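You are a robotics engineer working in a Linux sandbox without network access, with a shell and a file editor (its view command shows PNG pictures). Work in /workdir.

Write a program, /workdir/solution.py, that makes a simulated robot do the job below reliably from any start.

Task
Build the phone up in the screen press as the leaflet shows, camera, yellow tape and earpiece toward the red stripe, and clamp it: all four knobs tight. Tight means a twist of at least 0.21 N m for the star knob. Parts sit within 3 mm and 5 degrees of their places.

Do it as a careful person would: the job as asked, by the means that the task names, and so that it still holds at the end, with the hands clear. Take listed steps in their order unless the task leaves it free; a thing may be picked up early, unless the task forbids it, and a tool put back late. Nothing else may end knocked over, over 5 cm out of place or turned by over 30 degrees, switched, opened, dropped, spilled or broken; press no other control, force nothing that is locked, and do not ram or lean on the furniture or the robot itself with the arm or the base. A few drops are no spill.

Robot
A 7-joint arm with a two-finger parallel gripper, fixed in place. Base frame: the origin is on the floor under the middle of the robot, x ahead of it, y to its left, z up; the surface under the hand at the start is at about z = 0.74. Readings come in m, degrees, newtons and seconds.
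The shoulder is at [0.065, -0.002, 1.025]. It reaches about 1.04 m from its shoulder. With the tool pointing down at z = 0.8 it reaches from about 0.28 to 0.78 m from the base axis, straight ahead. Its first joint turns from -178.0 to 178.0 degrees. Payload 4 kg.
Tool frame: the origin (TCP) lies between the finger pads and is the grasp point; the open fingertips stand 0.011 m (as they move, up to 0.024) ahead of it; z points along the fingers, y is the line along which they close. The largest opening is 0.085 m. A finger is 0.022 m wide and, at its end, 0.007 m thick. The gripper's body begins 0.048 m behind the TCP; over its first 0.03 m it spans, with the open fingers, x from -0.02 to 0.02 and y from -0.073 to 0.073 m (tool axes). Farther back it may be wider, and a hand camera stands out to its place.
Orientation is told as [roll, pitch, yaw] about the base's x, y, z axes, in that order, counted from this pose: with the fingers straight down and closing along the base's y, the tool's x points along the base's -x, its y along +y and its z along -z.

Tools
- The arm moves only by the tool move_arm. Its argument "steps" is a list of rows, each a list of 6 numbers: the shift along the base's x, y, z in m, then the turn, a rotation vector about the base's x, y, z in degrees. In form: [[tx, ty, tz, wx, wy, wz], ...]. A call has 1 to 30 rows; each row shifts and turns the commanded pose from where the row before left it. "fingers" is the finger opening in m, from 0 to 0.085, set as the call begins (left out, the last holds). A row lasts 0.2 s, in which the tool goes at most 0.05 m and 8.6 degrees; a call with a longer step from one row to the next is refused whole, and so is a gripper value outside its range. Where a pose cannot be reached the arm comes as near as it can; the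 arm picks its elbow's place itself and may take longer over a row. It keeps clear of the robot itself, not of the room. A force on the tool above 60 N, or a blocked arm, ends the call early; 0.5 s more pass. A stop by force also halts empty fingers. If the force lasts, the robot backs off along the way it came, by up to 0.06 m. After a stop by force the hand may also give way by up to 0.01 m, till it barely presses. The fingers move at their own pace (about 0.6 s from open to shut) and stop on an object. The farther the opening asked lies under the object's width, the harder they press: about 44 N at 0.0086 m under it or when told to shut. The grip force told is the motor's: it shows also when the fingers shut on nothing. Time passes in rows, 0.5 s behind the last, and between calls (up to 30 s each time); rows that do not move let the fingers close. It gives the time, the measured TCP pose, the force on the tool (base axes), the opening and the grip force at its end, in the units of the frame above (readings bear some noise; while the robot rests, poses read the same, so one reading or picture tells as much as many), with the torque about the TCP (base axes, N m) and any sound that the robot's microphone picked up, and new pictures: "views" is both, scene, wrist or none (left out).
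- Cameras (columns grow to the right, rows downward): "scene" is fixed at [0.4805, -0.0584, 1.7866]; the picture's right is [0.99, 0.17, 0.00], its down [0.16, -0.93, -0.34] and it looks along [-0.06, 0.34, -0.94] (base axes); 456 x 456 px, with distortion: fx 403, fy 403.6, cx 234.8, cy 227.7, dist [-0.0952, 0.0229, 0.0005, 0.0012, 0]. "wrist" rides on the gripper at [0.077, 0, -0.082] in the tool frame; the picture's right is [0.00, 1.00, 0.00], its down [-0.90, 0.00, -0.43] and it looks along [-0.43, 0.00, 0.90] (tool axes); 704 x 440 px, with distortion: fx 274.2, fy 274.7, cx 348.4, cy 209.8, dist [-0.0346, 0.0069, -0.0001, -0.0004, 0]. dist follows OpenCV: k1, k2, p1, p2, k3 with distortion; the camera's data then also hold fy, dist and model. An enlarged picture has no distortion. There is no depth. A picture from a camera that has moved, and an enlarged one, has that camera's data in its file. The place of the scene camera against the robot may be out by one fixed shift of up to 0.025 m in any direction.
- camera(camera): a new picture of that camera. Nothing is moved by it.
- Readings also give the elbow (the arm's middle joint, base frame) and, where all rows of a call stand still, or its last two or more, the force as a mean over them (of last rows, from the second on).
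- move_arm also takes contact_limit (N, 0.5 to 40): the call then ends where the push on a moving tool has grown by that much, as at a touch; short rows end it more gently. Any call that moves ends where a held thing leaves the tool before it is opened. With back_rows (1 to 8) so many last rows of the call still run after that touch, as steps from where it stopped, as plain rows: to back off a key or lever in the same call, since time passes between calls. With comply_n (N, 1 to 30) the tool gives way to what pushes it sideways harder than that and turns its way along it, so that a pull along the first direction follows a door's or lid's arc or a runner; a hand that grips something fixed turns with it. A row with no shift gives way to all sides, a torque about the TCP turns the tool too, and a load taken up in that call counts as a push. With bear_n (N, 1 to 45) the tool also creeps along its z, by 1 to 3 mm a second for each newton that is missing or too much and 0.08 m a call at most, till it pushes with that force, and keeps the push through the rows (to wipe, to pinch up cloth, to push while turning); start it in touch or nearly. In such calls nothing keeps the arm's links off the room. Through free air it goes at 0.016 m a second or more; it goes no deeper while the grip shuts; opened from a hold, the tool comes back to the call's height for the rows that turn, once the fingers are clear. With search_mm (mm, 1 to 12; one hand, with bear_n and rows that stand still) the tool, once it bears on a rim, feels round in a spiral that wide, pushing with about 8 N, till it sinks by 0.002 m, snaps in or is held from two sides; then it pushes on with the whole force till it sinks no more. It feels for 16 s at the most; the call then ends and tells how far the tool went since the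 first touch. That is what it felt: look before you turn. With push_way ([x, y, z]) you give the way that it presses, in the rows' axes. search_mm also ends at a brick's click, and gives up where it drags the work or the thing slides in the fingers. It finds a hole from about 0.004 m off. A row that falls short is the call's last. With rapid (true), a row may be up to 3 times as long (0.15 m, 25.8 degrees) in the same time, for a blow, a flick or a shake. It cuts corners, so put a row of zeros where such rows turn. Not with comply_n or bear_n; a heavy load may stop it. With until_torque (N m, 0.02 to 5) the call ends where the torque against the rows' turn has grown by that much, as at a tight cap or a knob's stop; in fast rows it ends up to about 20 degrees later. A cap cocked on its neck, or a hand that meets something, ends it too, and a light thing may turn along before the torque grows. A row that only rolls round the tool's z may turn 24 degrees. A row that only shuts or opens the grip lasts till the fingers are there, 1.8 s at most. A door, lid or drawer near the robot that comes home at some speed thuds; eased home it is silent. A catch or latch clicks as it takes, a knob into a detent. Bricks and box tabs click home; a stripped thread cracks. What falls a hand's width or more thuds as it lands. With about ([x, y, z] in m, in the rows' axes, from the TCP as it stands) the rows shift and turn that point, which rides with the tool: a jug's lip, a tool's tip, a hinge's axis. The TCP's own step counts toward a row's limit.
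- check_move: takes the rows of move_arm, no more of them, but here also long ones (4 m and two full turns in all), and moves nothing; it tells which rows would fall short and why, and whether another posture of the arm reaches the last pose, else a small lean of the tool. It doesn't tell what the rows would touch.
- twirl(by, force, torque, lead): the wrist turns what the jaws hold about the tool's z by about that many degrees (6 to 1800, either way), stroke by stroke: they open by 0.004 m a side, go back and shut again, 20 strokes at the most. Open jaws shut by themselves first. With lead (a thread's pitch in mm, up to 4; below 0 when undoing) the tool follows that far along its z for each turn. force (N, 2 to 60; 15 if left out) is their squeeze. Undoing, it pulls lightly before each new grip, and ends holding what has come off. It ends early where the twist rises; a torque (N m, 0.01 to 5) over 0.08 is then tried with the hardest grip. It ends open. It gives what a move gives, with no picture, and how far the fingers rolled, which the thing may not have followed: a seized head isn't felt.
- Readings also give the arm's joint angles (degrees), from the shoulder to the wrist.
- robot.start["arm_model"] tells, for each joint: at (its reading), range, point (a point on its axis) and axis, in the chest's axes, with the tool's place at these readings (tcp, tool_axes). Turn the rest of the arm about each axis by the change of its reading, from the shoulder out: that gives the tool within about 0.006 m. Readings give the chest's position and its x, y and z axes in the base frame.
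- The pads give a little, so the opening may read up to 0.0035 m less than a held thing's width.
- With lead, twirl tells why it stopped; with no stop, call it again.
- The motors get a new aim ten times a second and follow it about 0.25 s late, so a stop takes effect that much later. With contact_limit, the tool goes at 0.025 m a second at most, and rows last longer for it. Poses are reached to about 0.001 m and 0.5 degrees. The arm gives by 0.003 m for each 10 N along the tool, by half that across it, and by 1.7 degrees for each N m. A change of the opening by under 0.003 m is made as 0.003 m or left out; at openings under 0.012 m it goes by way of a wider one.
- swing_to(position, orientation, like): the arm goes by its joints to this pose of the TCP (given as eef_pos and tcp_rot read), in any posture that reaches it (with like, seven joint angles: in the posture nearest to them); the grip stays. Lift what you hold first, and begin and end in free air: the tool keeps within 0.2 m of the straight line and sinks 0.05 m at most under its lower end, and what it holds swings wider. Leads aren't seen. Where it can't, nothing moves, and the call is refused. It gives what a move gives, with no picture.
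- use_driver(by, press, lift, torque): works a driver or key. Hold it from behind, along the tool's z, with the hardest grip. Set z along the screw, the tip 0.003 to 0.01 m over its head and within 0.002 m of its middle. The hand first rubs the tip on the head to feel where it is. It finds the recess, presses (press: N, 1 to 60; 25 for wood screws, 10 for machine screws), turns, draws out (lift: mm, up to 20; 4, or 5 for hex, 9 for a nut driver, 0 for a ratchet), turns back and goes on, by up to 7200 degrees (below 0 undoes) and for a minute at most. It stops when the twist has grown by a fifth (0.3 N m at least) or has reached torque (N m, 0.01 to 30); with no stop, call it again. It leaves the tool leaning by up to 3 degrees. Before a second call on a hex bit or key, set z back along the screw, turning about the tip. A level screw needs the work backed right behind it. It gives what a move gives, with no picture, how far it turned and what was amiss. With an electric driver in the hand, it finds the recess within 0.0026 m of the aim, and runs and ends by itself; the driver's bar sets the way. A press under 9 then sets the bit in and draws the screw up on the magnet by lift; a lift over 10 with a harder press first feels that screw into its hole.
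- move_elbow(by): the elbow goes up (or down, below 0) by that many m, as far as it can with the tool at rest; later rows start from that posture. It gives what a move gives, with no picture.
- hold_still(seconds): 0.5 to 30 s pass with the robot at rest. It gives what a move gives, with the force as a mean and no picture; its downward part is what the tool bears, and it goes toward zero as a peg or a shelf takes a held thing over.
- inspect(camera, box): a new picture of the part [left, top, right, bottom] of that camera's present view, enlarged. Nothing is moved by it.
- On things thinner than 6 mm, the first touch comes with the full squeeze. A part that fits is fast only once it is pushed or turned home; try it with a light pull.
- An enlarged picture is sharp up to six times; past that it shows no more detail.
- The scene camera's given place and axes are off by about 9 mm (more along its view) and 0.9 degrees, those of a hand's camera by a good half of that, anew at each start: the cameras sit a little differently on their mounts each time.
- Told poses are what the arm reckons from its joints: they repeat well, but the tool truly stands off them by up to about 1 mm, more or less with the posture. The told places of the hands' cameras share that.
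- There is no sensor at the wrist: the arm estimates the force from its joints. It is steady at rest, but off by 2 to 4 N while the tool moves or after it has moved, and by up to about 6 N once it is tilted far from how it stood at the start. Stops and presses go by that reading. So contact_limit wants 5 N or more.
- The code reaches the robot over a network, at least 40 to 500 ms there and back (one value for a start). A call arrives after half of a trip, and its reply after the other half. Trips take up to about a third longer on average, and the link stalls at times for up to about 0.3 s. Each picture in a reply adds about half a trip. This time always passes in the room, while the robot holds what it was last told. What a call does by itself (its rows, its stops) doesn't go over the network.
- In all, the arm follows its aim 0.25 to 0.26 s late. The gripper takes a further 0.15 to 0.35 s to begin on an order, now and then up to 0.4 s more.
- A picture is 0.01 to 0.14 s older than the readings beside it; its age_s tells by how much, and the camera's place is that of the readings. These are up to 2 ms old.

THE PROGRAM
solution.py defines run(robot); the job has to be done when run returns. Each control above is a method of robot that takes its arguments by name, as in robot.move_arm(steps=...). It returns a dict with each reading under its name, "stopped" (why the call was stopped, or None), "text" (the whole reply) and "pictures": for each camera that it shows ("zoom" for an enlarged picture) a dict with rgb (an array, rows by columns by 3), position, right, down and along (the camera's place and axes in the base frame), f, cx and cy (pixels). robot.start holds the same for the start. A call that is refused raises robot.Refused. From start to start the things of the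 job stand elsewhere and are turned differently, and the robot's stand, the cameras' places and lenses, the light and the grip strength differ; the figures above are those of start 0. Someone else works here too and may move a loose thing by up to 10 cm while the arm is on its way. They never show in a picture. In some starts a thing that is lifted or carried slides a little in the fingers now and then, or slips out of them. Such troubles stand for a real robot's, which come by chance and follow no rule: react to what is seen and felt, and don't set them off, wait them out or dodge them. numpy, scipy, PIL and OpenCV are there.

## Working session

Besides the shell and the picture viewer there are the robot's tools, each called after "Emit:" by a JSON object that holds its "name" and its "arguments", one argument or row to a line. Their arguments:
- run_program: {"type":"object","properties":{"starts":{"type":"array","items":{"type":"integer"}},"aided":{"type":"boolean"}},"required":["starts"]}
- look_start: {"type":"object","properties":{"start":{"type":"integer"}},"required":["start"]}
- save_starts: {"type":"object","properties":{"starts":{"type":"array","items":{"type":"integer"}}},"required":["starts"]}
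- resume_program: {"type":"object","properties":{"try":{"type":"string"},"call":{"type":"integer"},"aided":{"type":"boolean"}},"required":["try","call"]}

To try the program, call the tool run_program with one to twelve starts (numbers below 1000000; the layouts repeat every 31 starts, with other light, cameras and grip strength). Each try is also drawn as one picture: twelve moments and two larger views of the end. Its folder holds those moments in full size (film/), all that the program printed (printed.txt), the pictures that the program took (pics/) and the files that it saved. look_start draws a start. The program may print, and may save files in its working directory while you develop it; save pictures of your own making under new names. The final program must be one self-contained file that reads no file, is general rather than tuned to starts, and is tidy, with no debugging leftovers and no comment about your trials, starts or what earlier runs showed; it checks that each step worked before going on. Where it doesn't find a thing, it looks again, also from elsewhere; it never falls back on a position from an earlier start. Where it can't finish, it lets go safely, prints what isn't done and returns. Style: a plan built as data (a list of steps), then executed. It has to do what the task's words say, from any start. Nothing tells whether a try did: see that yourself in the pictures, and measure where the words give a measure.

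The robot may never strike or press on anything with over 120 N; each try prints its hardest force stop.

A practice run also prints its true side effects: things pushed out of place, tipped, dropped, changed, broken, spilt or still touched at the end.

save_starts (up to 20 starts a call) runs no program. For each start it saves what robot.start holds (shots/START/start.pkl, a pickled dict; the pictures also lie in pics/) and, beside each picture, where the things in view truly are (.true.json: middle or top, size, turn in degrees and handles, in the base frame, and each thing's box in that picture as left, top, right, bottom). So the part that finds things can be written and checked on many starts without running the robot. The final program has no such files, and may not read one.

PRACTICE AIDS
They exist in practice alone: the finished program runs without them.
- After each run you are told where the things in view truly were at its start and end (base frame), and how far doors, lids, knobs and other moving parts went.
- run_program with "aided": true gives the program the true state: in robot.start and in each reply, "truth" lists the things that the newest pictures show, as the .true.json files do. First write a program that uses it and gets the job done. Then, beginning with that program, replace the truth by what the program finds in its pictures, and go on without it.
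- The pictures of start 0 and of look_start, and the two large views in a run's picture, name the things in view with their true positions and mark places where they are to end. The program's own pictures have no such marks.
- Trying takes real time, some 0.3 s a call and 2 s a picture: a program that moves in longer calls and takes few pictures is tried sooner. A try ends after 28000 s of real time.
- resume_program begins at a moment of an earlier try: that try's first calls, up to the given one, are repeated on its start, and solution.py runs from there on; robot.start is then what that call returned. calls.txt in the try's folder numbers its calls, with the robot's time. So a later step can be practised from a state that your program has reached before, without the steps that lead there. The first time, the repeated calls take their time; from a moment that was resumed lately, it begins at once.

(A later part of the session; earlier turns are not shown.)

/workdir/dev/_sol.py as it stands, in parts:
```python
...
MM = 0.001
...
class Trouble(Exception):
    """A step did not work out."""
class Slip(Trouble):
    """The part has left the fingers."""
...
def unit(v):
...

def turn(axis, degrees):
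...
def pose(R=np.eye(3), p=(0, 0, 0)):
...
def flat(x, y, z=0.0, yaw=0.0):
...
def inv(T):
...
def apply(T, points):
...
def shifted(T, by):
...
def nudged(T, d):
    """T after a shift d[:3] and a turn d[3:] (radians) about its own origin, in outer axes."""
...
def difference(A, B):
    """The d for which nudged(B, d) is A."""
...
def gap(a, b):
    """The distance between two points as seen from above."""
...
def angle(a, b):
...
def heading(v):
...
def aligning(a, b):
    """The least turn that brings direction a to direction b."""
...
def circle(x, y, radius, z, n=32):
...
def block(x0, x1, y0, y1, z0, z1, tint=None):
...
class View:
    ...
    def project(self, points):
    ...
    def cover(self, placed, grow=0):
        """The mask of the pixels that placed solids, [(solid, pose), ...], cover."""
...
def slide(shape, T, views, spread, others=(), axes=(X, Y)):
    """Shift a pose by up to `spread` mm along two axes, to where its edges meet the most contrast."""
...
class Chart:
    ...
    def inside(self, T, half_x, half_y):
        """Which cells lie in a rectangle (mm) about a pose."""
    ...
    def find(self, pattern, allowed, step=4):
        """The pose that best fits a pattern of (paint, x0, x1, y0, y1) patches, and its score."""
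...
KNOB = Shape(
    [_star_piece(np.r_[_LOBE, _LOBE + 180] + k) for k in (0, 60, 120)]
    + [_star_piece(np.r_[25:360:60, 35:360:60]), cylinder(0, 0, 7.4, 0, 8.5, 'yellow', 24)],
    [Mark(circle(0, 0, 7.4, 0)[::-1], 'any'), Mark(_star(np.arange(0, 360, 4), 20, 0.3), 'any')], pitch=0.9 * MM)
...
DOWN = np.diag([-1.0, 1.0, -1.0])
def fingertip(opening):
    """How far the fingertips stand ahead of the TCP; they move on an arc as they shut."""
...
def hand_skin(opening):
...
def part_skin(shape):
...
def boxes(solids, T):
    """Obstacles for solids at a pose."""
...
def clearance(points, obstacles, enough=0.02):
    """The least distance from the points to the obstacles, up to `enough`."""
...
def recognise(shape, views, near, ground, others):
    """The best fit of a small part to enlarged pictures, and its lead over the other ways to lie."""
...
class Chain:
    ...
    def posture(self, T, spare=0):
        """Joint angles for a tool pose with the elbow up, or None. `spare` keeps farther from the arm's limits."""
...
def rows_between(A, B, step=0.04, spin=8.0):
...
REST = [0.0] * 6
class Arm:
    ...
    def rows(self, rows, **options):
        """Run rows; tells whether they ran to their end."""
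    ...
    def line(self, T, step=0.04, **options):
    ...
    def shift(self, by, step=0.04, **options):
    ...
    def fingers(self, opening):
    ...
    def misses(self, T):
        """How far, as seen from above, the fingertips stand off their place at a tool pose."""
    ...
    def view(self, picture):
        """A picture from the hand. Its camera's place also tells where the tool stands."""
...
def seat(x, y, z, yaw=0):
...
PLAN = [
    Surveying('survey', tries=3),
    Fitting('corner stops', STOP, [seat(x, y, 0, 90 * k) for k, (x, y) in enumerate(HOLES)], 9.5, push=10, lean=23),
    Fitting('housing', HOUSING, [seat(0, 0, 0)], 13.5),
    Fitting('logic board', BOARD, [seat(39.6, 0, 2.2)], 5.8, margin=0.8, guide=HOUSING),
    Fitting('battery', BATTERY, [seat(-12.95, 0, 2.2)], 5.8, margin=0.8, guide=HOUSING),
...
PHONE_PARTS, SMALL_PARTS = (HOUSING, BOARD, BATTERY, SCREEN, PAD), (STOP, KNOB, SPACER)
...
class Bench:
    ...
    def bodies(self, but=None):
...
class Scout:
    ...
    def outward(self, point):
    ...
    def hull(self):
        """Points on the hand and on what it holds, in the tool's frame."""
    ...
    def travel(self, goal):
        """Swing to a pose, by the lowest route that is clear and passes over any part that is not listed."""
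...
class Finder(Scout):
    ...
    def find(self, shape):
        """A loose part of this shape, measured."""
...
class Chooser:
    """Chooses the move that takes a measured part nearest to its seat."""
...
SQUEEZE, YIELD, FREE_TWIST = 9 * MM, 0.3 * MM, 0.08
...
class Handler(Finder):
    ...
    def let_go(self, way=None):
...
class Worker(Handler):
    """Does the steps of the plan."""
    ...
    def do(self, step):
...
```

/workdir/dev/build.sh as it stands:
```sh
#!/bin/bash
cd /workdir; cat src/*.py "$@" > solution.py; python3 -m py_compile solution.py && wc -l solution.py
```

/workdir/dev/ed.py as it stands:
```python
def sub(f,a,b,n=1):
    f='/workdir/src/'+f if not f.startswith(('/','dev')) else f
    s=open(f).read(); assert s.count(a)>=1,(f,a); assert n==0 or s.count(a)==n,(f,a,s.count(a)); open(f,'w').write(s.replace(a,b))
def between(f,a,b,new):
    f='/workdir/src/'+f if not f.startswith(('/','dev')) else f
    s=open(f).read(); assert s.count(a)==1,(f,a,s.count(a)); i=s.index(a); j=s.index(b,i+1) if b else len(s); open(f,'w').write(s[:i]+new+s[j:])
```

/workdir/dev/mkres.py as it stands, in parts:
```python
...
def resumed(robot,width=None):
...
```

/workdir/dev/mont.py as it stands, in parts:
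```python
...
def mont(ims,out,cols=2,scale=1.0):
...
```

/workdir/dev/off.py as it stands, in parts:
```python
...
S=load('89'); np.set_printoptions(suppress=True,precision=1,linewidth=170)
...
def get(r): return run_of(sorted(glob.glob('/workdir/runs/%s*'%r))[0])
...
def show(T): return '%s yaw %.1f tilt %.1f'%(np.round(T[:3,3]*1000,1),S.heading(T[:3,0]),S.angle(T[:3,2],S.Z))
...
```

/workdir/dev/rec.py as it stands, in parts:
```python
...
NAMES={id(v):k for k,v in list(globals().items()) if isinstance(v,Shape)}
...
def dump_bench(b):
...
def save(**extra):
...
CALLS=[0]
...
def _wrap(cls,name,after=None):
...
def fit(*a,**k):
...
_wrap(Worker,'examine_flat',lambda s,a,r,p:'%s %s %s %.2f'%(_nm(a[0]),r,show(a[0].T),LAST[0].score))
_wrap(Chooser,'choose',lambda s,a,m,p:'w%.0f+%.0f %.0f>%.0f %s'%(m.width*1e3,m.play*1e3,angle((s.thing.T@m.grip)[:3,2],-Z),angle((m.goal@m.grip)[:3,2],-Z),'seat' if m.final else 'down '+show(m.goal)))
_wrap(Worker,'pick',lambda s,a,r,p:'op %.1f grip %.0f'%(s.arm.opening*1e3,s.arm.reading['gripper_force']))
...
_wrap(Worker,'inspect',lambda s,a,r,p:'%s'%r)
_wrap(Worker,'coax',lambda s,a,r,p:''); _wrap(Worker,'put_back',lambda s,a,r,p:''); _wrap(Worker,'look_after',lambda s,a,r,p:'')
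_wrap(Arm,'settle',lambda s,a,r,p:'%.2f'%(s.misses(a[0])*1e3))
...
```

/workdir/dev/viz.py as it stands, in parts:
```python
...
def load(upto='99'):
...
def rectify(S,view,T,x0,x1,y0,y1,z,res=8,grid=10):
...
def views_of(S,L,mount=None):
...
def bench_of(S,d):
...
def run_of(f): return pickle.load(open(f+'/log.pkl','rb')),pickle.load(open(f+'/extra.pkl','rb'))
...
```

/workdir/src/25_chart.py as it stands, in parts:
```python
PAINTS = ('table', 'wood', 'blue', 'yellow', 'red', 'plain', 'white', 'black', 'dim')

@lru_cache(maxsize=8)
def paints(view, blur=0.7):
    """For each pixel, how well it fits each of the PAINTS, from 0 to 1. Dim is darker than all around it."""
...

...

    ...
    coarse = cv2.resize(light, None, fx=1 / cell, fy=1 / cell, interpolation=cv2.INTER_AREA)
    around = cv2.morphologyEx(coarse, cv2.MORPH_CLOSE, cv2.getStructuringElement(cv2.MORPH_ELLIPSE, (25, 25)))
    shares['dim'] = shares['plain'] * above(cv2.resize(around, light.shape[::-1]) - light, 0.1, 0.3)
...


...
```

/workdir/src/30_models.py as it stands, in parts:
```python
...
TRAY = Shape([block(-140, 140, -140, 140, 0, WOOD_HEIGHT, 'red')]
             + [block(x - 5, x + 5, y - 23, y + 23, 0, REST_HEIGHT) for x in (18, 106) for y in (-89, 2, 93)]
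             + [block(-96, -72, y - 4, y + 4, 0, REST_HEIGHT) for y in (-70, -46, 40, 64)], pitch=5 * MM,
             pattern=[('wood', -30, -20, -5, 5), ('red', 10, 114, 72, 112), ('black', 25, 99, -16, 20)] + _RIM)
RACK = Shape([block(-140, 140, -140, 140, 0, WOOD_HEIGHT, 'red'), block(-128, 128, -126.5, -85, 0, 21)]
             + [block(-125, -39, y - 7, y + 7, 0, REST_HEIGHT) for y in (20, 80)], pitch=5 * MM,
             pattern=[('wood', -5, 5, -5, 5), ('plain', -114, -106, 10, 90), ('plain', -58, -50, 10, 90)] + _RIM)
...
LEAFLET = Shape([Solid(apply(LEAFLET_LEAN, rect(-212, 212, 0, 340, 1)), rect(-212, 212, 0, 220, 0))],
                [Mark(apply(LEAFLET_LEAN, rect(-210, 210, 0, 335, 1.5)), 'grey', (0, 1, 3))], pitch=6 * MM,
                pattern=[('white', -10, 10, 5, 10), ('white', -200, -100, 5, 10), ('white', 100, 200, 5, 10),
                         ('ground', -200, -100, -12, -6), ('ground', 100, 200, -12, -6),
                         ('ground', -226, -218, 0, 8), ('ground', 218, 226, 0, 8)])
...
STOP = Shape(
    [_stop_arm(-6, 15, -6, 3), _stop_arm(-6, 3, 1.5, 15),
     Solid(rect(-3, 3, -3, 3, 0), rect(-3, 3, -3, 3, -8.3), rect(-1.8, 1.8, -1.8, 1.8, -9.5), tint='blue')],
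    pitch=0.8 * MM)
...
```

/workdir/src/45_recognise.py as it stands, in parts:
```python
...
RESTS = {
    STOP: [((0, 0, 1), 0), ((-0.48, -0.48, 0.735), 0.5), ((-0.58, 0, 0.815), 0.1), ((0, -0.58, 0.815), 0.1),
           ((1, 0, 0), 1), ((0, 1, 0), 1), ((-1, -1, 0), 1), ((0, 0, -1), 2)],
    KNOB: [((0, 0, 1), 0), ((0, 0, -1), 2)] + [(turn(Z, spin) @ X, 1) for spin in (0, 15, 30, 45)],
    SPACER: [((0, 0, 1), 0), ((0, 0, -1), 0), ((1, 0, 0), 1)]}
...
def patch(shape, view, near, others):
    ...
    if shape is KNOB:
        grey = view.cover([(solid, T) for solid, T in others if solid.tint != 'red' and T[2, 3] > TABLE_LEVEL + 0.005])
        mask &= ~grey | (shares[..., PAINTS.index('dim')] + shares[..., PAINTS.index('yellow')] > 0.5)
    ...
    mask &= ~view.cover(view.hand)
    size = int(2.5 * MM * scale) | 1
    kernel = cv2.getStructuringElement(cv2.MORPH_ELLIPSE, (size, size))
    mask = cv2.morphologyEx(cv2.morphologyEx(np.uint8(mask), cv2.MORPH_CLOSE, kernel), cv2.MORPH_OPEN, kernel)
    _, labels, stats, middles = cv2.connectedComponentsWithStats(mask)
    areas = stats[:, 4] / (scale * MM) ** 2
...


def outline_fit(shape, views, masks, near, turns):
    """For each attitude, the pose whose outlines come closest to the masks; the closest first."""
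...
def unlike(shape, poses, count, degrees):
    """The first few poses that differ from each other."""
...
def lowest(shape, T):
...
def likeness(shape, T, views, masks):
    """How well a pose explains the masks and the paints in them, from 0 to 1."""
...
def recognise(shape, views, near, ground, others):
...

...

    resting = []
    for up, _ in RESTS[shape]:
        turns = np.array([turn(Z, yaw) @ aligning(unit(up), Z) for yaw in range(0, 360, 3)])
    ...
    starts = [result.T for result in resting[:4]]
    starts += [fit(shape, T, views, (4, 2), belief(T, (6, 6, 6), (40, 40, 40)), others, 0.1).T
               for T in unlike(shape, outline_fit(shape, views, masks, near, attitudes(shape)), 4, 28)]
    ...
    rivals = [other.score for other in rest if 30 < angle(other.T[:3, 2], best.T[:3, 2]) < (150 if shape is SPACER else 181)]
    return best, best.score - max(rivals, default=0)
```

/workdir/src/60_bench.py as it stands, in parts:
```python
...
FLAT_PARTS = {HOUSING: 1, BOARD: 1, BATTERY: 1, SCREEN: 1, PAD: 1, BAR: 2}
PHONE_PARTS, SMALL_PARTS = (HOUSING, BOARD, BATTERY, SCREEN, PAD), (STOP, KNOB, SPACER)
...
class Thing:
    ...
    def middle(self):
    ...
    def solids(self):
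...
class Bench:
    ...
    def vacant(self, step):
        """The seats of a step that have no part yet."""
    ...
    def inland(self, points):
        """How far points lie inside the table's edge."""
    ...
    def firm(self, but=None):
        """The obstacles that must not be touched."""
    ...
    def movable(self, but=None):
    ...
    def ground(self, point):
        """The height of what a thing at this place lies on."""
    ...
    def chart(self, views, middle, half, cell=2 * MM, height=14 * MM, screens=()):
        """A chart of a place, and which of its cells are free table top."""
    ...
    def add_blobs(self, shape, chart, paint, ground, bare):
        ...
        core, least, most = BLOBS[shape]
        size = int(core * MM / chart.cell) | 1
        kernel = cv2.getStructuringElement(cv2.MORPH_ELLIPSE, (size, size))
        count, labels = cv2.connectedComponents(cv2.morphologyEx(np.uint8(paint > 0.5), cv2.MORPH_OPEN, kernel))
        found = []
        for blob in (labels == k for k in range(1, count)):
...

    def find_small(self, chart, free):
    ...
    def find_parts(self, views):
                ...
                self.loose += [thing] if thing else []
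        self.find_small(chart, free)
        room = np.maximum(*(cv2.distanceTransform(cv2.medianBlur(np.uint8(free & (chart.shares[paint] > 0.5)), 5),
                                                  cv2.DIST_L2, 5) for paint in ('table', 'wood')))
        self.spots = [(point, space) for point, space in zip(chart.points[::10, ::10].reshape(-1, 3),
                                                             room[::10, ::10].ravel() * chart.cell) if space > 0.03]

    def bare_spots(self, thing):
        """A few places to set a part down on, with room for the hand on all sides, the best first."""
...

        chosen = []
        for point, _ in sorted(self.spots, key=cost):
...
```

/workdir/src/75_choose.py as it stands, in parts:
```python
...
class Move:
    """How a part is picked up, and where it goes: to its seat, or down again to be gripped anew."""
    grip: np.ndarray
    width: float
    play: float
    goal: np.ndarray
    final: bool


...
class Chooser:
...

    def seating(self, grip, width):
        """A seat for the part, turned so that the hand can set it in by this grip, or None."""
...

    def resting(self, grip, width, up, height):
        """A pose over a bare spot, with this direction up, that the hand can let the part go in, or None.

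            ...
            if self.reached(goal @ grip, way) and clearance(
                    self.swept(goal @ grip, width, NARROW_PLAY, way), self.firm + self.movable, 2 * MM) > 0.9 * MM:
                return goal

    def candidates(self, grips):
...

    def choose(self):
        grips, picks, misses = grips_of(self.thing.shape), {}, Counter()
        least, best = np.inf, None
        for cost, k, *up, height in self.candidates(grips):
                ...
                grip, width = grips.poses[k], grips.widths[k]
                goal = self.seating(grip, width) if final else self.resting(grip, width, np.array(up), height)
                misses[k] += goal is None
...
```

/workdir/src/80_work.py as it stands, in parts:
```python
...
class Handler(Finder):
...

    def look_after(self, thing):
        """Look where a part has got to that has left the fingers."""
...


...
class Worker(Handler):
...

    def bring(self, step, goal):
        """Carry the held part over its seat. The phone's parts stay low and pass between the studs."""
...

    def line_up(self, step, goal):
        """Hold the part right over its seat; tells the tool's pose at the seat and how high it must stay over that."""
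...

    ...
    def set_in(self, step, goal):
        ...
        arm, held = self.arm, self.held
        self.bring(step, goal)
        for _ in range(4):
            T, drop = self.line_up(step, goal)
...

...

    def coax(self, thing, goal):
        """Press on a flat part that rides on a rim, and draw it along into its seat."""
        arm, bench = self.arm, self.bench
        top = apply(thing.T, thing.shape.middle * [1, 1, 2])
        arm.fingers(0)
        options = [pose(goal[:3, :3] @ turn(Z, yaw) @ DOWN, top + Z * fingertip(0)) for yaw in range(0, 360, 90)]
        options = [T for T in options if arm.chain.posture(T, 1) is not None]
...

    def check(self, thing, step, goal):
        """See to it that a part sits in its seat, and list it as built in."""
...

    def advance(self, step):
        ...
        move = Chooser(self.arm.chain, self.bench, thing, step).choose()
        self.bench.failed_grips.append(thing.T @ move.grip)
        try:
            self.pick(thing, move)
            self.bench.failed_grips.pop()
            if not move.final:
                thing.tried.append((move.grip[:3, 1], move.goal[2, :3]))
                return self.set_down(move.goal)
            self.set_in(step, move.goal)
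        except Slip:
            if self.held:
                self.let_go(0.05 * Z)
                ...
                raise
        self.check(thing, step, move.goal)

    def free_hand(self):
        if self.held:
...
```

View /workdir/dev/m.png

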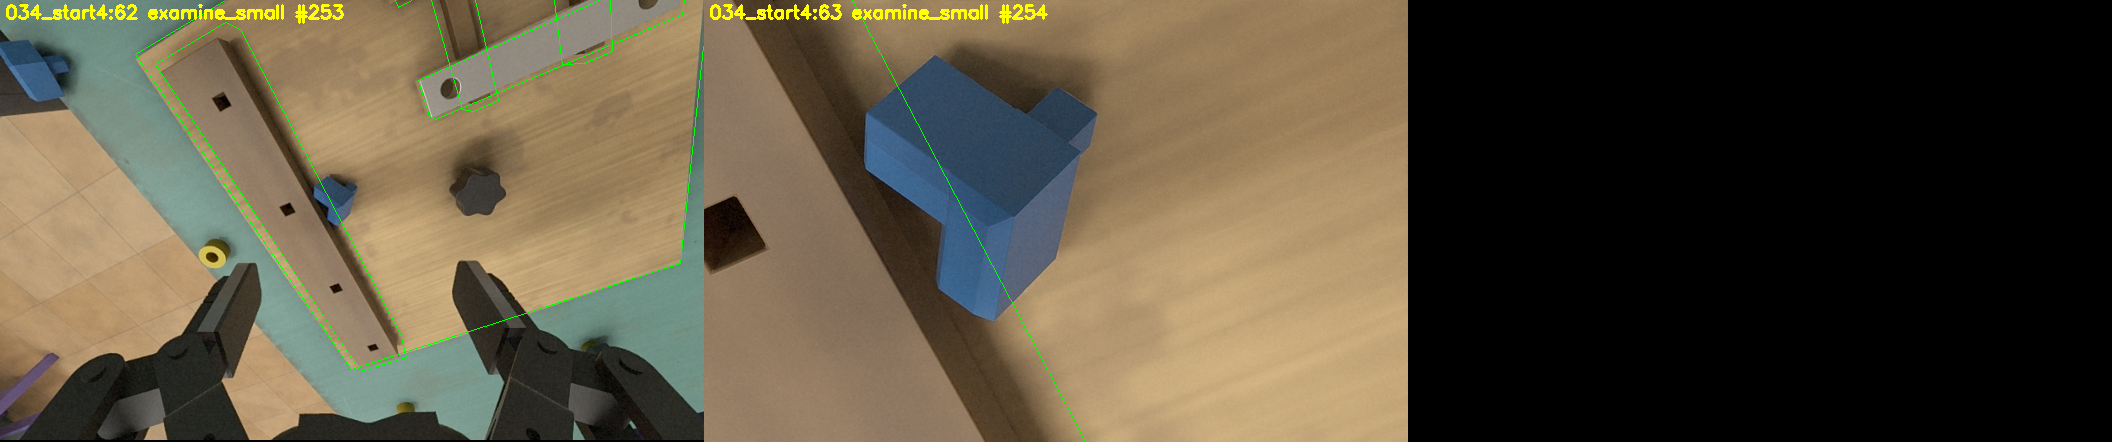

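```bash
cd /workdir/dev; cat > e5.py <<'EOF'
from off import *
L,E=get('034_start4'); ims=[]
ks=[k for k,l in enumerate(L) if l['tag']=='examine_small' and l['pic'].get('dist') is not None and np.any(l['pic']['dist'])]
b=bench_of(S,L[62]['bench']); R=b.fixtures[S.RACK]
for k in (56,62,83,89):
    k=min(ks,key=lambda j:abs(j-k)); v=views_of(S,[L[k]])[0]; print(k,S.apply(S.inv(R),v.eye)*1e3)
    ims.append(rectify(S,v,R,-145,145,-150,-65,21,res=5))
mont(ims,'m.png',1)
EOF
python3 e5.py
```

```text
56 [105.8  40.  175.4]
62 [-81.6 -45.1 172.3]
83 [ -1.5 -83.2 172.7]
83 [ -1.5 -83.2 172.7]
```

View /workdir/dev/m.png

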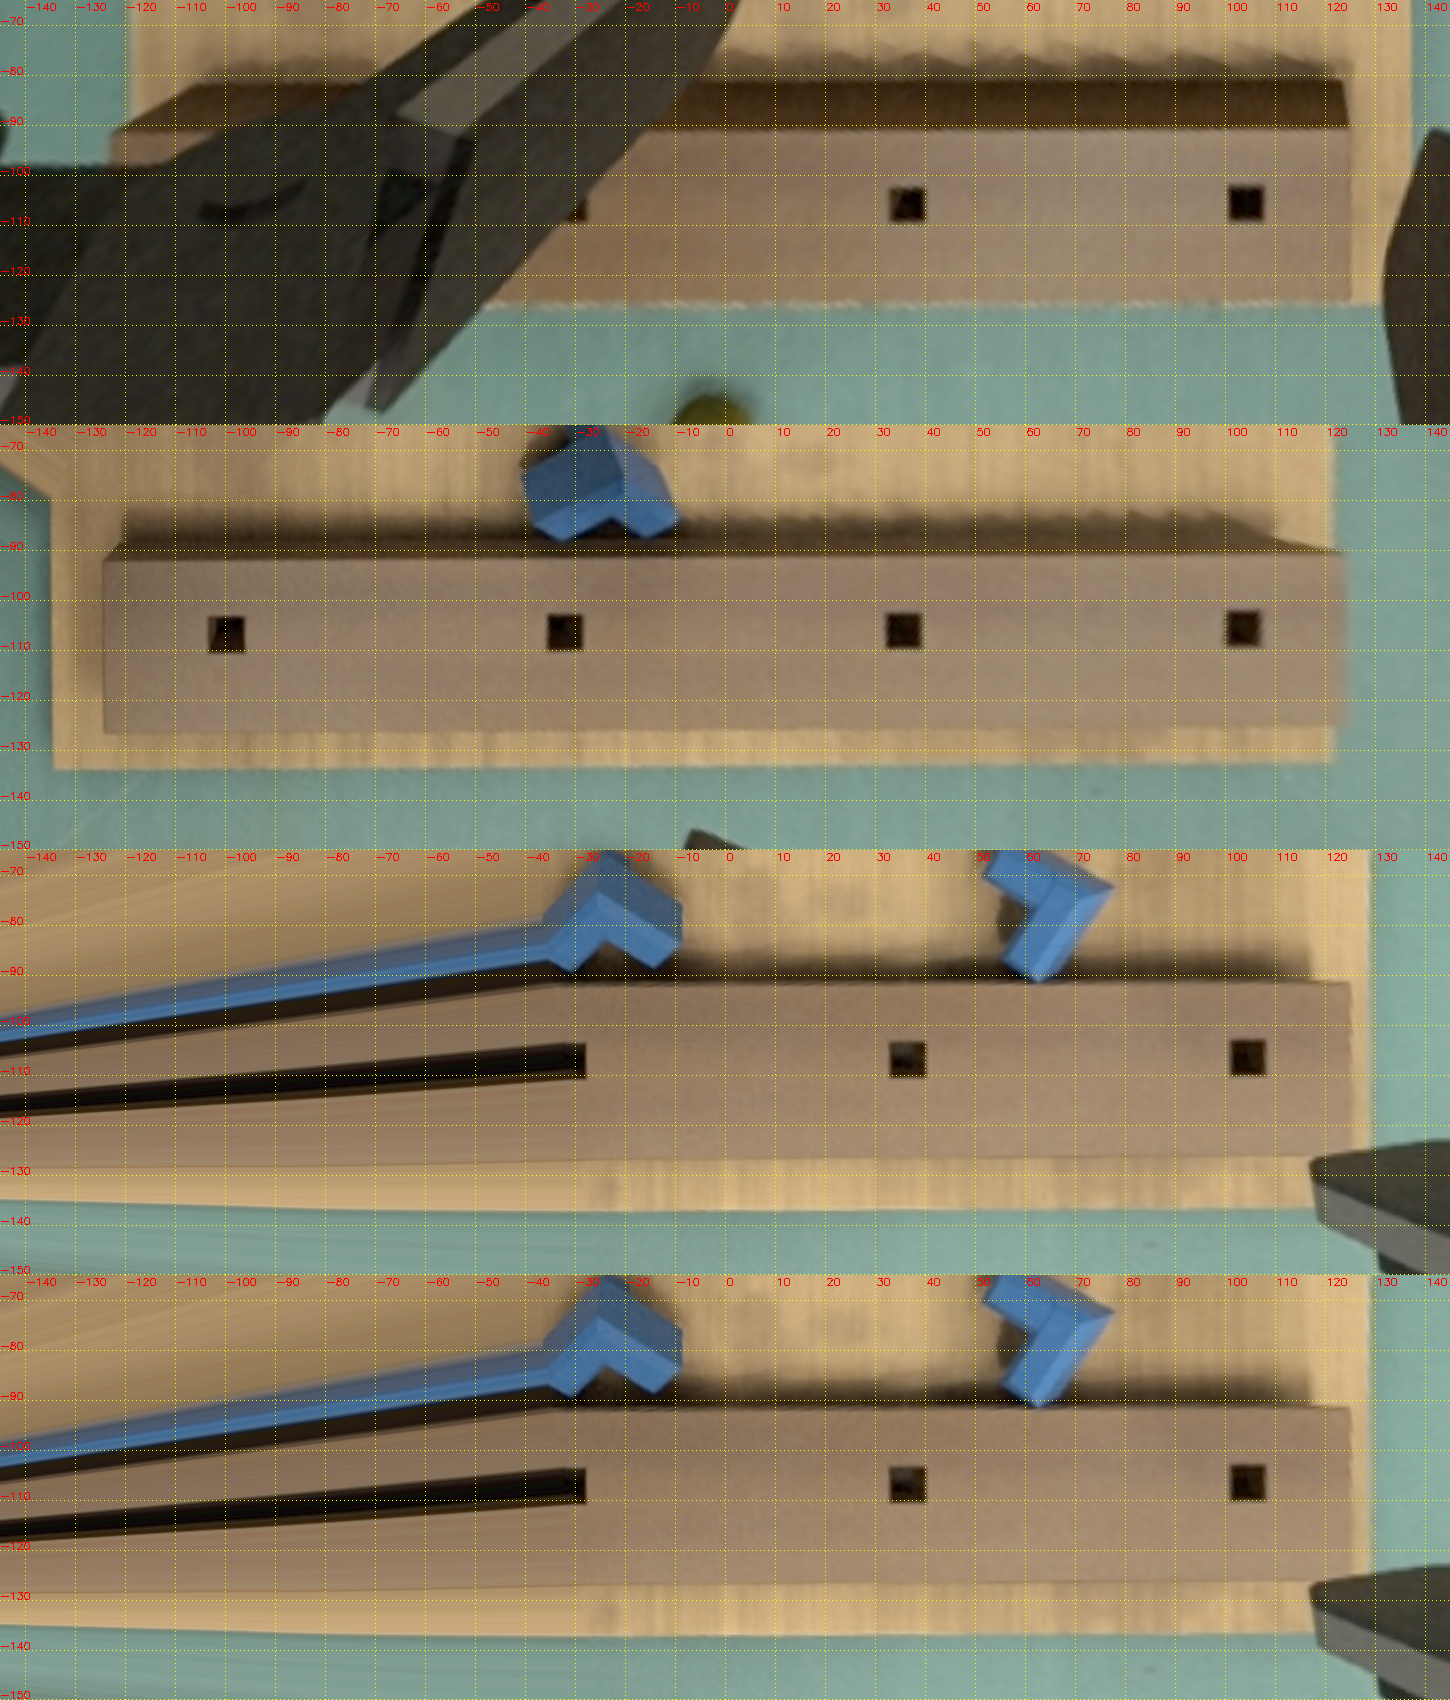

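```bash
cd /workdir/dev; cat > e6.py <<'EOF'
# regression of recognise on logged episodes: e6.py SHAPE RUNS...
from off import *
sh=getattr(S,sys.argv[1]); tot=[]
for pat in sys.argv[2:]:
  for r in sorted(glob.glob('/workdir/runs/%s*'%pat)):
    L,E=run_of(r); eps=[]
    for k,l in enumerate(L):
        if l['tag']!='examine_small': continue
        if np.any(l['pic'].get('dist',0)): eps.append([])
        elif eps: eps[-1].append(k)
    for ep in eps:
        if not ep or ep[-1]+1>=len(L): continue
        b=bench_of(S,L[ep[0]]['bench']); vs=views_of(S,[L[k] for k in ep])
        off=lambda v,t:np.linalg.norm(v.project(t.middle)-v.size/2)
        th=min((t for t in b.loose if t.shape in S.SMALL_PARTS),key=lambda t:off(vs[0],t))
        if th.shape is not sh: continue
        mine=[v for v in vs if min((t for t in b.loose if t.shape in S.SMALL_PARTS),key=lambda t:off(v,t)) is th]
        after=[t for t in bench_of(S,L[ep[-1]+1]['bench']).loose if t.shape is sh and t.measured and S.gap(t.middle,th.middle)<.015]
        t0=time.time(); res,lead=S.recognise(sh,mine[:2],th.middle,b.ground,b.bodies(th))
        d=(S.gap(S.apply(res.T,sh.middle),after[0].middle)*1e3,S.angle(res.T[:3,2],after[0].T[:3,2])) if after else (-1,-1)
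        if sh is S.SPACER and after: d=(d[0],min(d[1],180-d[1]))
        tot.append((res.score,lead,time.time()-t0))
        if res.score<.72 or lead<.1 or not after or d[0]>1 or d[1]>5: print(r[-11:],ep[0],ep[-1],'n',len(mine),'%.2f lead %.2f tilt %.0f off %.1fmm %.0fdeg'%(res.score,lead,S.angle(res.T[:3,2],S.Z),*d),flush=True)
print(len(tot),np.round(np.mean(tot,0)*100)/100*100)
EOF
python3 e6.py KNOB 031 034 > /tmp/a.txt; cat /tmp/a.txt
```

```text
/031_start5 286 287 n 2 0.69 lead 0.48 tilt 90 off 0.1mm 1deg
/034_start0 278 279 n 2 0.66 lead 0.55 tilt 1 off 0.1mm 1deg
/034_start1 261 264 n 4 0.48 lead 0.14 tilt 2 off -1.0mm -1deg
/034_start1 302 305 n 4 0.25 lead 0.01 tilt 91 off -1.0mm -1deg
/034_start1 314 317 n 4 0.47 lead 0.11 tilt 3 off -1.0mm -1deg
/034_start3 250 251 n 2 0.66 lead 0.60 tilt 1 off 0.2mm 1deg
58 [ 77.  38. 264.]
```

```bash
cd /workdir/dev; python3 - <<'EOF'
from ed import *
sub('45_recognise.py','''    KNOB: [((0, 0, 1), 0), ((0, 0, -1), 2)] + [(turn(Z, spin) @ X, 1) for spin in (0, 15, 30, 45)],''',
'''    KNOB: [((0, 0, 1), 0), ((0, 0, -1), 2), ((0.73, 0.42, 0.54), 1), ((1, 0, 0), 1), ((0.87, 0.5, 0), 1)],''')
sub('45_recognise.py','''        grey = view.cover(''','''        mask &= shares[..., PAINTS.index('table')] < 0.9
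        grey = view.cover(''')
sub('45_recognise.py','''    size = int(2.5 * MM * scale) | 1
    kernel = cv2.getStructuringElement(cv2.MORPH_ELLIPSE, (size, size))
    mask = cv2.morphologyEx(cv2.morphologyEx(np.uint8(mask), cv2.MORPH_CLOSE, kernel), cv2.MORPH_OPEN, kernel)
''','''    mask = cv2.morphologyEx(np.uint8(mask), cv2.MORPH_CLOSE, disc(2.5 * MM * scale))
    mask = cv2.morphologyEx(mask, cv2.MORPH_OPEN, disc((6 if shape is KNOB else 2.5) * MM * scale))
''')
sub('25_chart.py','''@lru_cache(maxsize=8)
def paints(''','''def disc(size):
    return cv2.getStructuringElement(cv2.MORPH_ELLIPSE, (int(size) | 1,) * 2)


@lru_cache(maxsize=8)
def paints(''')
sub('25_chart.py','cv2.getStructuringElement(cv2.MORPH_ELLIPSE, (25, 25))','disc(25)')
sub('60_bench.py','''        size = int(core * MM / chart.cell) | 1
        kernel = cv2.getStructuringElement(cv2.MORPH_ELLIPSE, (size, size))
        count, labels = cv2.connectedComponents(cv2.morphologyEx(np.uint8(paint > 0.5), cv2.MORPH_OPEN, kernel))
''','''        mask = cv2.morphologyEx(np.uint8(paint > 0.5), cv2.MORPH_OPEN, disc(core * MM / chart.cell))
        count, labels = cv2.connectedComponents(mask)
''')
EOF
python3 e6.py KNOB 031 034; cd ..;  python3 dev/e3.py 034_start1 261 264 KNOB
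```

```text
/031_start5 286 287 n 2 0.65 lead 0.40 tilt 90 off 0.1mm 1deg
/034_start0 278 279 n 2 0.68 lead 0.55 tilt 1 off 0.1mm 1deg
/034_start1 261 264 n 4 0.83 lead 0.27 tilt 50 off -1.0mm -1deg
/034_start1 302 305 n 4 0.28 lead 0.08 tilt 58 off -1.0mm -1deg
/034_start1 314 317 n 4 0.82 lead 0.24 tilt 50 off -1.0mm -1deg
58 [ 79.  36. 236.]
2 0.83 lead 0.27 edges 0.69 [642.7 306.5 746.3] tilt 50.3 foot [645.2 310.6 740.6] ground 740.0 2.2s
3 0.84 lead 0.31 edges 0.71 [642.7 306.5 746.3] tilt 50.1 foot [645.2 310.6 740.7] ground 740.0 3.3s
4 0.85 lead 0.33 edges 0.69 [642.7 306.5 746.3] tilt 50.1 foot [645.2 310.5 740.7] ground 740.0 4.3s
```

View /workdir/dev/m.png

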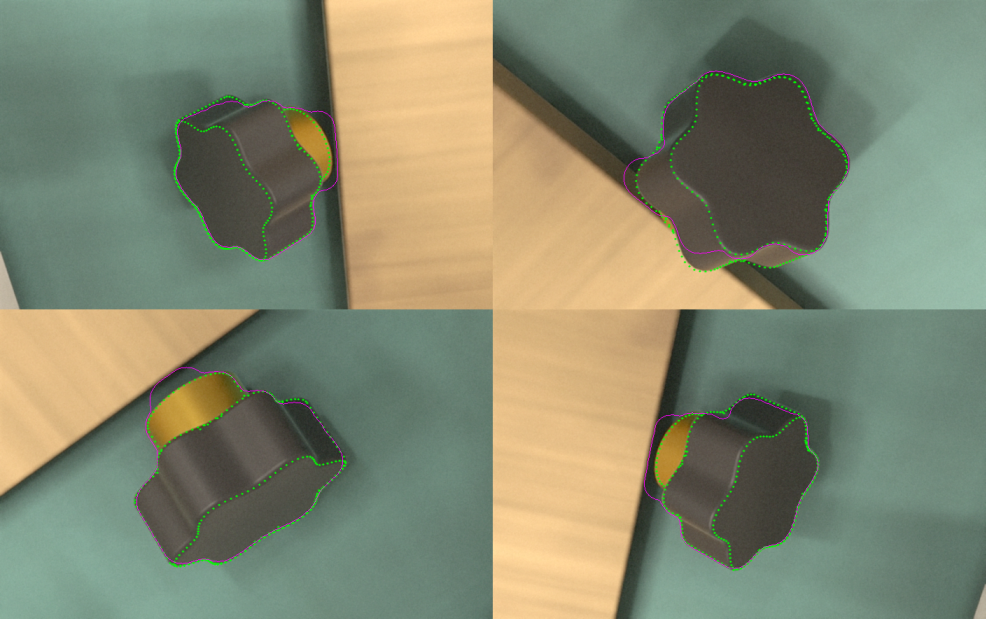

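```bash
cd /workdir/dev; python3 - <<'EOF'
from ed import *
sub('30_models.py','block(-128, 128, -126.5, -85, 0, 21)','block(-126.5, 126.5, -128, -89.5, 0, 20.5)')
sub('45_recognise.py','((0.73, 0.42, 0.54), 1), ((1, 0, 0), 1), ((0.87, 0.5, 0), 1)],','((0.77, 0, 0.64), 1), ((0.68, 0.39, 0.62), 1),\n           ((1, 0, 0), 1), ((0.87, 0.5, 0), 1)],')
between('45_recognise.py','    resting = []\n','    starts += [fit(','''    resting, thorough = [], len(views) > 2
    for up, _ in RESTS[shape]:
        turns = np.array([turn(Z, yaw) @ aligning(unit(up), Z) for yaw in range(0, 360, 3)])
        if shape is not STOP and abs(up[2]) == 1:
            turns = turns[:20 if shape is KNOB else 1]
        guesses = unlike(shape, outline_fit(shape, views, masks, near, turns), 10 if shape is KNOB else 2, 7)
        guesses += [pose(R, near - R @ shape.middle) for R in turns[::4] if thorough]
        for T, level in product(guesses, {ground(near + 8 * MM * way) for way in (X, -X, Y, -Y)}):
            T = shifted(T, Z * (level - lowest(shape, T)[2]))
            resting.append(slide(shape, T, views, 18 if thorough else 7, others))
    resting = sorted(resting, key=lambda result: -result.score)[:30]
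    resting.sort(key=lambda result: -result.score - 0.5 * likeness(shape, result.T, views, masks))
    starts = [result.T for result in resting[:8 if thorough else 4]]
''')
# spots
sub('60_bench.py','''        self.find_small(chart, free)
        room = np''','''        self.find_small(chart, free)
        for shape in {TRAY, RACK} & set(self.fixtures):
            for ledge in boxes(shape.solids[1:], self.fixtures[shape]):
                free &= ~chart.inside(ledge.T, *ledge.half[:2] / MM + 5)
        room = np''')
between('60_bench.py','    def bare_spots(self, thing):','        chosen = []','''    def awkwardness(self, point, space):
        """How bad a place is for a part to lie on, given the free space around it."""
        leaflet = apply(inv(self.fixtures[LEAFLET]), point)[:2] if LEAFLET in self.fixtures else np.ones(2)
        beside = np.linalg.norm(np.maximum(np.abs(leaflet - [0, 0.13]) - [0.21, 0.13], 0))
        return (abs(gap(point, self.shoulder) - 0.53) * 2 + max(0.08 - space, 0) * 10 + max(0.2 - beside, 0) * 2
                + max(0.12 - self.inland(point), 0) * 3)

    def way_out(self, thing):
        """The short shift that takes a part to a better place, with nothing in its way."""
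        body = apply(thing.T, part_skin(thing.shape))
        body = body[body[:, 2] > body[:, 2].min() + 2 * MM]
        tall = [box for box in self.firm(thing) + self.movable(thing) if box.T[2, 3] + box.half[2] > body[:, 2].min()]
        now = clearance(body, tall)

        def cost(way):
            jammed = now - min(clearance(body + share * way, tall) for share in (0.15, 0.4, 0.7))
            return self.awkwardness(thing.middle + way, clearance(body + way, tall, 0.08)) + 200 * max(jammed, 0)

        return min(circle(0, 0, 28, 0, 24), key=cost)

    def bare_spots(self, thing):
        """A few places to set a part down on, with room for the hand on all sides, the best first."""
        def cost(spot):
            point, space = spot
            space = min([space] + [gap(point, other.middle) - other.shape.radius
                                   for other in self.loose if other is not thing])
            return self.awkwardness(point, space) + 0.3 * gap(point, self.press[:3, 3]) + 0.2 * gap(point, thing.middle)

''')
# gates
sub('75_choose.py','''    """How a part is picked up, and where it goes: to its seat, or down again to be gripped anew."""
    grip: np.ndarray
    width: float
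    play: float
    goal: np.ndarray
    final: bool
''','''    """How a part is picked up, and where it goes: by way of a `gate` to its seat, or down again to be gripped anew."""
    grip: np.ndarray
    width: float
    play: float
    goal: np.ndarray
    gate: np.ndarray = None

    @property
    def final(self):
        return self.gate is not None
''')
between('75_choose.py','    def seating(self','    def resting(','''    def gate(self, goal, grip):
        """Where the part waits on its way to a seat, or None. The phone's parts stay low and pass between the studs."""
        shape, press = self.thing.shape, self.bench.press
        if shape not in PHONE_PARTS:
            return shifted(goal, (self.step.entry + 18) * MM * Z)
        near = np.sign(apply(inv(press), self.thing.middle)[0]) * (0.05 + shape.points[:, 0].max())
        for gate in (pose(goal[:3, :3], apply(press, [x, 0, 0.033])) for x in (near, -near)):
            joints = self.chain.posture(gate @ grip, 1)
            if joints is not None and np.abs(joints - self.chain.posture(goal @ grip)).max() < 60:
                return gate

    def seating(self, grip, width):
        """A seat for the part, turned so that the hand can set it in by this grip, and its gate; or None."""
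        goals = [place @ flat(0, 0, 0, yaw) for place in self.bench.vacant(self.step) for yaw in self.step.yaws]
        goals = [goal for goal in goals if self.reached(goal @ grip, 0.05 * Z)]
        for goal in sorted(goals, key=lambda goal: np.abs(self.chain.posture(goal @ grip)[4:7:2]).sum()):
            T, gate = goal @ grip, self.gate(goal, grip)
            if self.thing.shape in FLAT_PARTS:
                free = headroom(T, (width, width + NARROW_PLAY), self.firm) < min(self.step.entry + 9, 15) * MM
            else:
                free = clearance(self.swept(T, width, NARROW_PLAY, 0.03 * Z), self.firm + self.movable, 2 * MM) > 1.2 * MM
            if free and gate is not None:
                return goal, gate

''')
sub('75_choose.py','''self.firm + self.movable, 2 * MM) > 0.9 * MM:
                return goal
''','''self.firm + self.movable, 2 * MM) > 0.9 * MM:
                return goal, None
''')
between('75_choose.py','                goal = self.seating(grip, width) if','        return best','''                end = self.seating(grip, width) if final else self.resting(grip, width, np.array(up), height)
                misses[k] += not end
                if end:
                    least, best = cost + picks[k][0], Move(grip, width, picks[k][1], *end)
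''')
sub('75_choose.py','''    def choose(self):
''','''    def choose(self):
        """The best move, or None if the part cannot be gripped where it lies."""
''')
between('80_work.py','    def bring(self, step, goal):','    def line_up(','''    def bring(self, move):
        """Carry the held part over its seat."""
        self.travel(move.gate @ inv(self.held.T))
        if self.held.shape in PHONE_PARTS:
            self.regard()
            self.arm.line(shifted(move.goal, Z * (move.gate - move.goal)[2, 3]) @ inv(self.held.T), 0.015)

''')
sub('80_work.py','''        self.bring(step, goal)
''','')
between('80_work.py','    def coax(self, thing, goal):','    def check(','''    def coax(self, thing, goal):
        """Draw a flat part that rides on a rim into its seat."""
        d = difference(goal, thing.T)
        self.drag(thing, (d[:3] + unit(d[:3] * [1, 1, 0]) * 1.5 * MM) * [1, 1, 0], np.degrees(d[5]))

''')
sub('80_work.py','''    def look_after(self, thing):''','''    def drag(self, thing, way, spin=0.0):
        """Press on a part with the shut fingers and draw it along."""
        arm, obstacles = self.arm, self.bench.firm(thing)
        top = np.r_[thing.middle[:2], apply(thing.T, thing.shape.points)[:, 2].max()]
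        if thing.shape in FLAT_PARTS:
            top = apply(thing.T, thing.shape.middle * [1, 1, 2])
        out, options = self.outward(top), []
        for lean, yaw, ahead in product((0, 15, -15, 30), range(0, 360, 30), (0, 6 * MM)):
            R = turn(np.cross(out, Z), lean) @ turn(Z, yaw + heading(self.bench.press[:3, 0])) @ DOWN
            T = pose(R, top + ahead * unit(way) - R[:, 2] * fingertip(0) + Z * 8 * MM * abs(np.sin(np.radians(lean))))
            stops = [shifted(T, by) for by in (0.05 * Z, 0 * Z, way / 2, way)]
            postures = [arm.chain.posture(stop, 1) for stop in stops]
            if all(joints is not None for joints in postures):
                room = clearance(np.vstack([apply(stop, hand_skin(0)) for stop in stops]), obstacles, 4 * MM)
                cost = (ahead / 6 - room) / MM + abs(lean) / 15 + np.abs(postures[0] - arm.joints).max() / 200
                options += [(cost, len(options), T)] * bool(room > 0)
        if not options:
            raise Trouble('the hand has no room at the part')
        T = min(options)[2]
        arm.fingers(0)
        self.travel(shifted(T, 0.05 * Z))
        arm.line(shifted(T, 4 * MM * Z), 0.01, contact_limit=8)
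        arm.line(shifted(T, -6 * MM * Z), 1 * MM, contact_limit=5)
        end = nudged(arm.aim, np.r_[way, 0, 0, np.radians(spin)])
        arm.rows(rows_between(arm.aim, end, np.linalg.norm(way) / 14, 1) + [REST] * 2, bear_n=6)
        arm.shift(0.05 * Z, 0.008)

    def dislodge(self, thing):
        """Draw a part that cannot be gripped to a better place."""
        way = self.bench.way_out(thing)
        self.drag(thing, way)
        self.bench.loose.remove(thing)
        thing.T = shifted(thing.T, way)
        self.look_after(thing)

    def look_after(self, thing):''')
between('80_work.py','''        self.bench.failed_grips.append(thing.T @ move.grip)''','''        except Slip:
            if self.held:''','''        if not move:
            return self.dislodge(thing)
        self.bench.failed_grips.append(thing.T @ move.grip)
        try:
            self.pick(thing, move)
            if move.final:
                self.bring(move)
                self.set_in(step, move.goal)
            else:
                thing.tried.append((move.grip[:3, 1], move.goal[2, :3]))
                self.set_down(move.goal)
''')
sub('80_work.py','''                raise
        self.check(thing, step, move.goal)
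''','''                raise
        self.bench.failed_grips.pop()
        if move.final:
            self.check(thing, step, move.goal)
''')
sub('/workdir/dev/rec.py',"lambda s,a,m,p:'w%.0f","lambda s,a,m,p:'none' if not m else 'w%.0f")
sub('/workdir/dev/rec.py',"_wrap(Worker,'coax',lambda s,a,r,p:'');","_wrap(Worker,'coax',lambda s,a,r,p:''); _wrap(Worker,'dislodge',lambda s,a,r,p:'');")
EOF
sed -n '/def choose/,$p' ../src/75_choose.py; sed -n '/def advance/,/def free_hand/p' ../src/80_work.py
```

```text
    def choose(self):
        """The best move, or None if the part cannot be gripped where it lies."""
        grips, picks, misses = grips_of(self.thing.shape), {}, Counter()
        least, best = np.inf, None
        for cost, k, *up, height in self.candidates(grips):
            k, final = int(k), not any(up)
            if cost >= least or (best and len(picks) > 2500):
                break
            if k not in picks:
                picks[k] = self.picking(grips.poses[k], grips.widths[k])
            if picks[k] and cost + picks[k][0] < least and misses[k] < 6:
                grip, width = grips.poses[k], grips.widths[k]
                end = self.seating(grip, width) if final else self.resting(grip, width, np.array(up), height)
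                misses[k] += not end
                if end:
                    least, best = cost + picks[k][0], Move(grip, width, picks[k][1], *end)
        return best


    def advance(self, step):
        """Take one part of a step to its seat, or to where it can be gripped better."""
        thing = self.find(step.shape)
        thing.doubt += 0.3
        move = Chooser(self.arm.chain, self.bench, thing, step).choose()
        if not move:
            return self.dislodge(thing)
        self.bench.failed_grips.append(thing.T @ move.grip)
        try:
            self.pick(thing, move)
            if move.final:
                self.bring(move)
                self.set_in(step, move.goal)
            else:
                thing.tried.append((move.grip[:3, 1], move.goal[2, :3]))
                self.set_down(move.goal)
        except Slip:
            if self.held:
                self.let_go(0.05 * Z)
            if not move.final or gap(thing.T[:3, 3], move.goal[:3, 3]) > 0.015:
                self.look_after(thing)
                raise
        self.bench.failed_grips.pop()
        if move.final:
            self.check(thing, step, move.goal)

    def free_hand(self):
```

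```bash
cd /workdir/dev; cat > e7.py <<'EOF'
import pickle,glob,numpy as np
for r in sorted(glob.glob('/workdir/runs/0*')):
    try: R=pickle.load(open(r+'/extra.pkl','rb'))['reads']
    except Exception: continue
    grip=None; n=0
    for i,(c,nm,k,o) in enumerate(R):
        if 'fingers' in k and o['gripper_force']>15 or ('fingers' in k and i+1<len(R) and R[i+1][3]['gripper_force']>15): grip=o; gi=i; n+=1
        if 'left the tool' in str(o.get('stopped')) and grip:
            p,q=np.array(grip['eef_pos']),np.array(o['eef_pos'])
            print(r[-11:],'#%d'%c,nm,'grip no',n,'w %.0f'%(grip['opening']*1e3),'calls since',i-gi,'dt %.1f'%(o['t']-grip['t']),'xy %.0f dz %.0f'%(np.hypot(*(q-p)[:2])*1e3,(q-p)[2]*1e3),o.get('sound',''))
EOF
python3 e7.py
```

```text
/027_start1 #305 swing_to grip no 4 w 30 calls since 6 dt 8.8 xy 171 dz 36 
/030_start4 #196 swing_to grip no 4 w 30 calls since 7 dt 11.6 xy 118 dz 28 
/034_start1 #296 move_arm grip no 6 w 58 calls since 4 dt 4.5 xy 1 dz 13 
/034_start1 #768 swing_to grip no 16 w 19 calls since 7 dt 7.5 xy 0 dz 61 
/034_start3 #688 swing_to grip no 13 w 19 calls since 7 dt 10.1 xy 175 dz 55 
```

```bash
cd /workdir; cat > dev/t9.py <<'EOF'

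# stress: the harness itself lets parts go on the way, or sets them in off their seat
RNG=[None]; SEEN=Counter(); P_DROP,P_OFF=0.3,0.45
def _rng(w):
    if RNG[0] is None: RNG[0]=np.random.default_rng(int(abs(w.bench.press[0,3])*1e7)%100000+SEED)
    return RNG[0]
_bring=Worker.bring
def bring(self,move):
    r=_rng(self); sh=self.held.shape; SEEN[sh]+=1
    if SEEN[sh,'d']<2 and r.random()<(P_DROP if sh in SMALL_PARTS else 0.45):
        SEEN[sh,'d']+=1; u=r.uniform(0,1.5 if sh in PHONE_PARTS else 1.0)
        G=move.gate@inv(self.held.T)
        if u>1:
            self.travel(G); H=shifted(move.goal,Z*(move.gate-move.goal)[2,3])@inv(self.held.T)
            self.arm.line(nudged(G,difference(H,G)*(u-1)*2),0.015)
        else:
            T=nudged(self.arm.T,difference(G,self.arm.T)*u)
            pts=self.hull(); obs=self.bench.firm()+self.bench.movable()
            while clearance(apply(T,pts),obs)<0.008: T=shifted(T,0.005*Z)
            if self.arm.chain.posture(T) is None: return _bring(self,move)
            self.travel(T)
        print('STRESS drop',NAMES[id(sh)],'#%d'%CALLS[0],'u %.2f'%u,show(inv(self.bench.press)@self.arm.T@self.held.T))
        self.arm.rows([REST]*3,fingers=min(self.held.width+0.008,0.085)); self.arm.rows([REST],fingers=max(self.held.width-SQUEEZE,0))
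        raise Slip('stress')
    return _bring(self,move)
Worker.bring=bring
_set_in=Worker.set_in
def set_in(self,step,goal):
    r=_rng(self); sh=self.held.shape
    if sh in PHONE_PARTS and not SEEN[sh,'o'] and r.random()<P_OFF:
        SEEN[sh,'o']+=1; a=r.uniform(0,360); d=r.uniform(2,3.5)*MM
        T,drop=self.line_up(step,goal); by=turn(Z,a)@X*d
        self.arm.shift(by); print('STRESS off',NAMES[id(sh)],'#%d'%CALLS[0],goal[:3,:3].T@by*1e3)
        return self.let_go(0.04*Z)
    return _set_in(self,step,goal)
Worker.set_in=set_in
SEED=0
EOF
python3 dev/mkres.py 034_start4 358; grep -v '^$' runs/034_start4/printed.txt | sed -n 88,100p | cut -c1-150
```

```text
sight 362 None ['STOP', 'STOP', 'STOP'] ['HOUSING', 'BOARD', 'BATTERY', 'SCREEN', 'PAD', 'BAR', 'BAR', 'KNOB', 'KNOB', 'KNOB', 'KNOB', 'SPACER', 'SPACER', 'SPACER', 'SPACER', 'STOP']
 examine_small #376 p99 STOP True [575.7  88.3 758.2] yaw 174.0 tilt 42.7
corner stops: the part cannot be gripped where it lies; trying again
 examine_small #383 p102 STOP True [575.7  88.3 758.2] yaw 174.0 tilt 42.7
corner stops: the part cannot be gripped where it lies; trying again
 examine_small #390 p105 STOP True [575.7  88.3 758.2] yaw 174.0 tilt 42.7
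corner stops: the part cannot be gripped where it lies; trying again
 examine_small #397 p108 STOP True [575.7  88.2 758.2] yaw 174.0 tilt 42.7
corner stops: the part cannot be gripped where it lies; trying again
 examine_small #404 p111 STOP True [575.6  88.1 758.2] yaw 174.0 tilt 42.7
corner stops: the part cannot be gripped where it lies; trying again
 examine_small #411 p114 STOP True [575.8  88.2 758.2] yaw 174.0 tilt 42.7
corner stops: the part cannot be gripped where it lies; trying again
 examine_small #418 p117 STOP True [575.8  88.2 758.2] yaw 174.0 tilt 42.7
```

```bash
cd /workdir; python3 dev/mkres.py 034_start4 376; cat > dev/t10.py <<'EOF'

def run(robot):
    w=resumed(robot); t0=_time.time()
    try:
        step=PLAN[1]; th=w.find(STOP); print('move',Chooser(w.arm.chain,w.bench,th,step).choose() is not None,'way',w.bench.way_out(th)*1e3)
        w.dislodge(th); w.do(step); print('DONE')
    except Exception:
        import traceback; print('CRASH',traceback.format_exc())
    finally:
        save(bench=dump_bench(w.bench),mount=w.arm.mount,offset=w.arm.offset,camera=w.arm.camera); print('\n'*3000)
EOF
dev/build.sh dev/rec.py dev/_state.py dev/t10.py
```

```text
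examine_small 379 None ['STOP', 'STOP', 'STOP'] ['HOUSING', 'BOARD', 'BATTERY', 'SCREEN', 'PAD', 'BAR', 'BAR', 'KNOB', 'KNOB', 'KNOB', 'KNOB', 'SPACER', 'SPACER', 'SPACER', 'SPACER', 'STOP']
2438 solution.py
```

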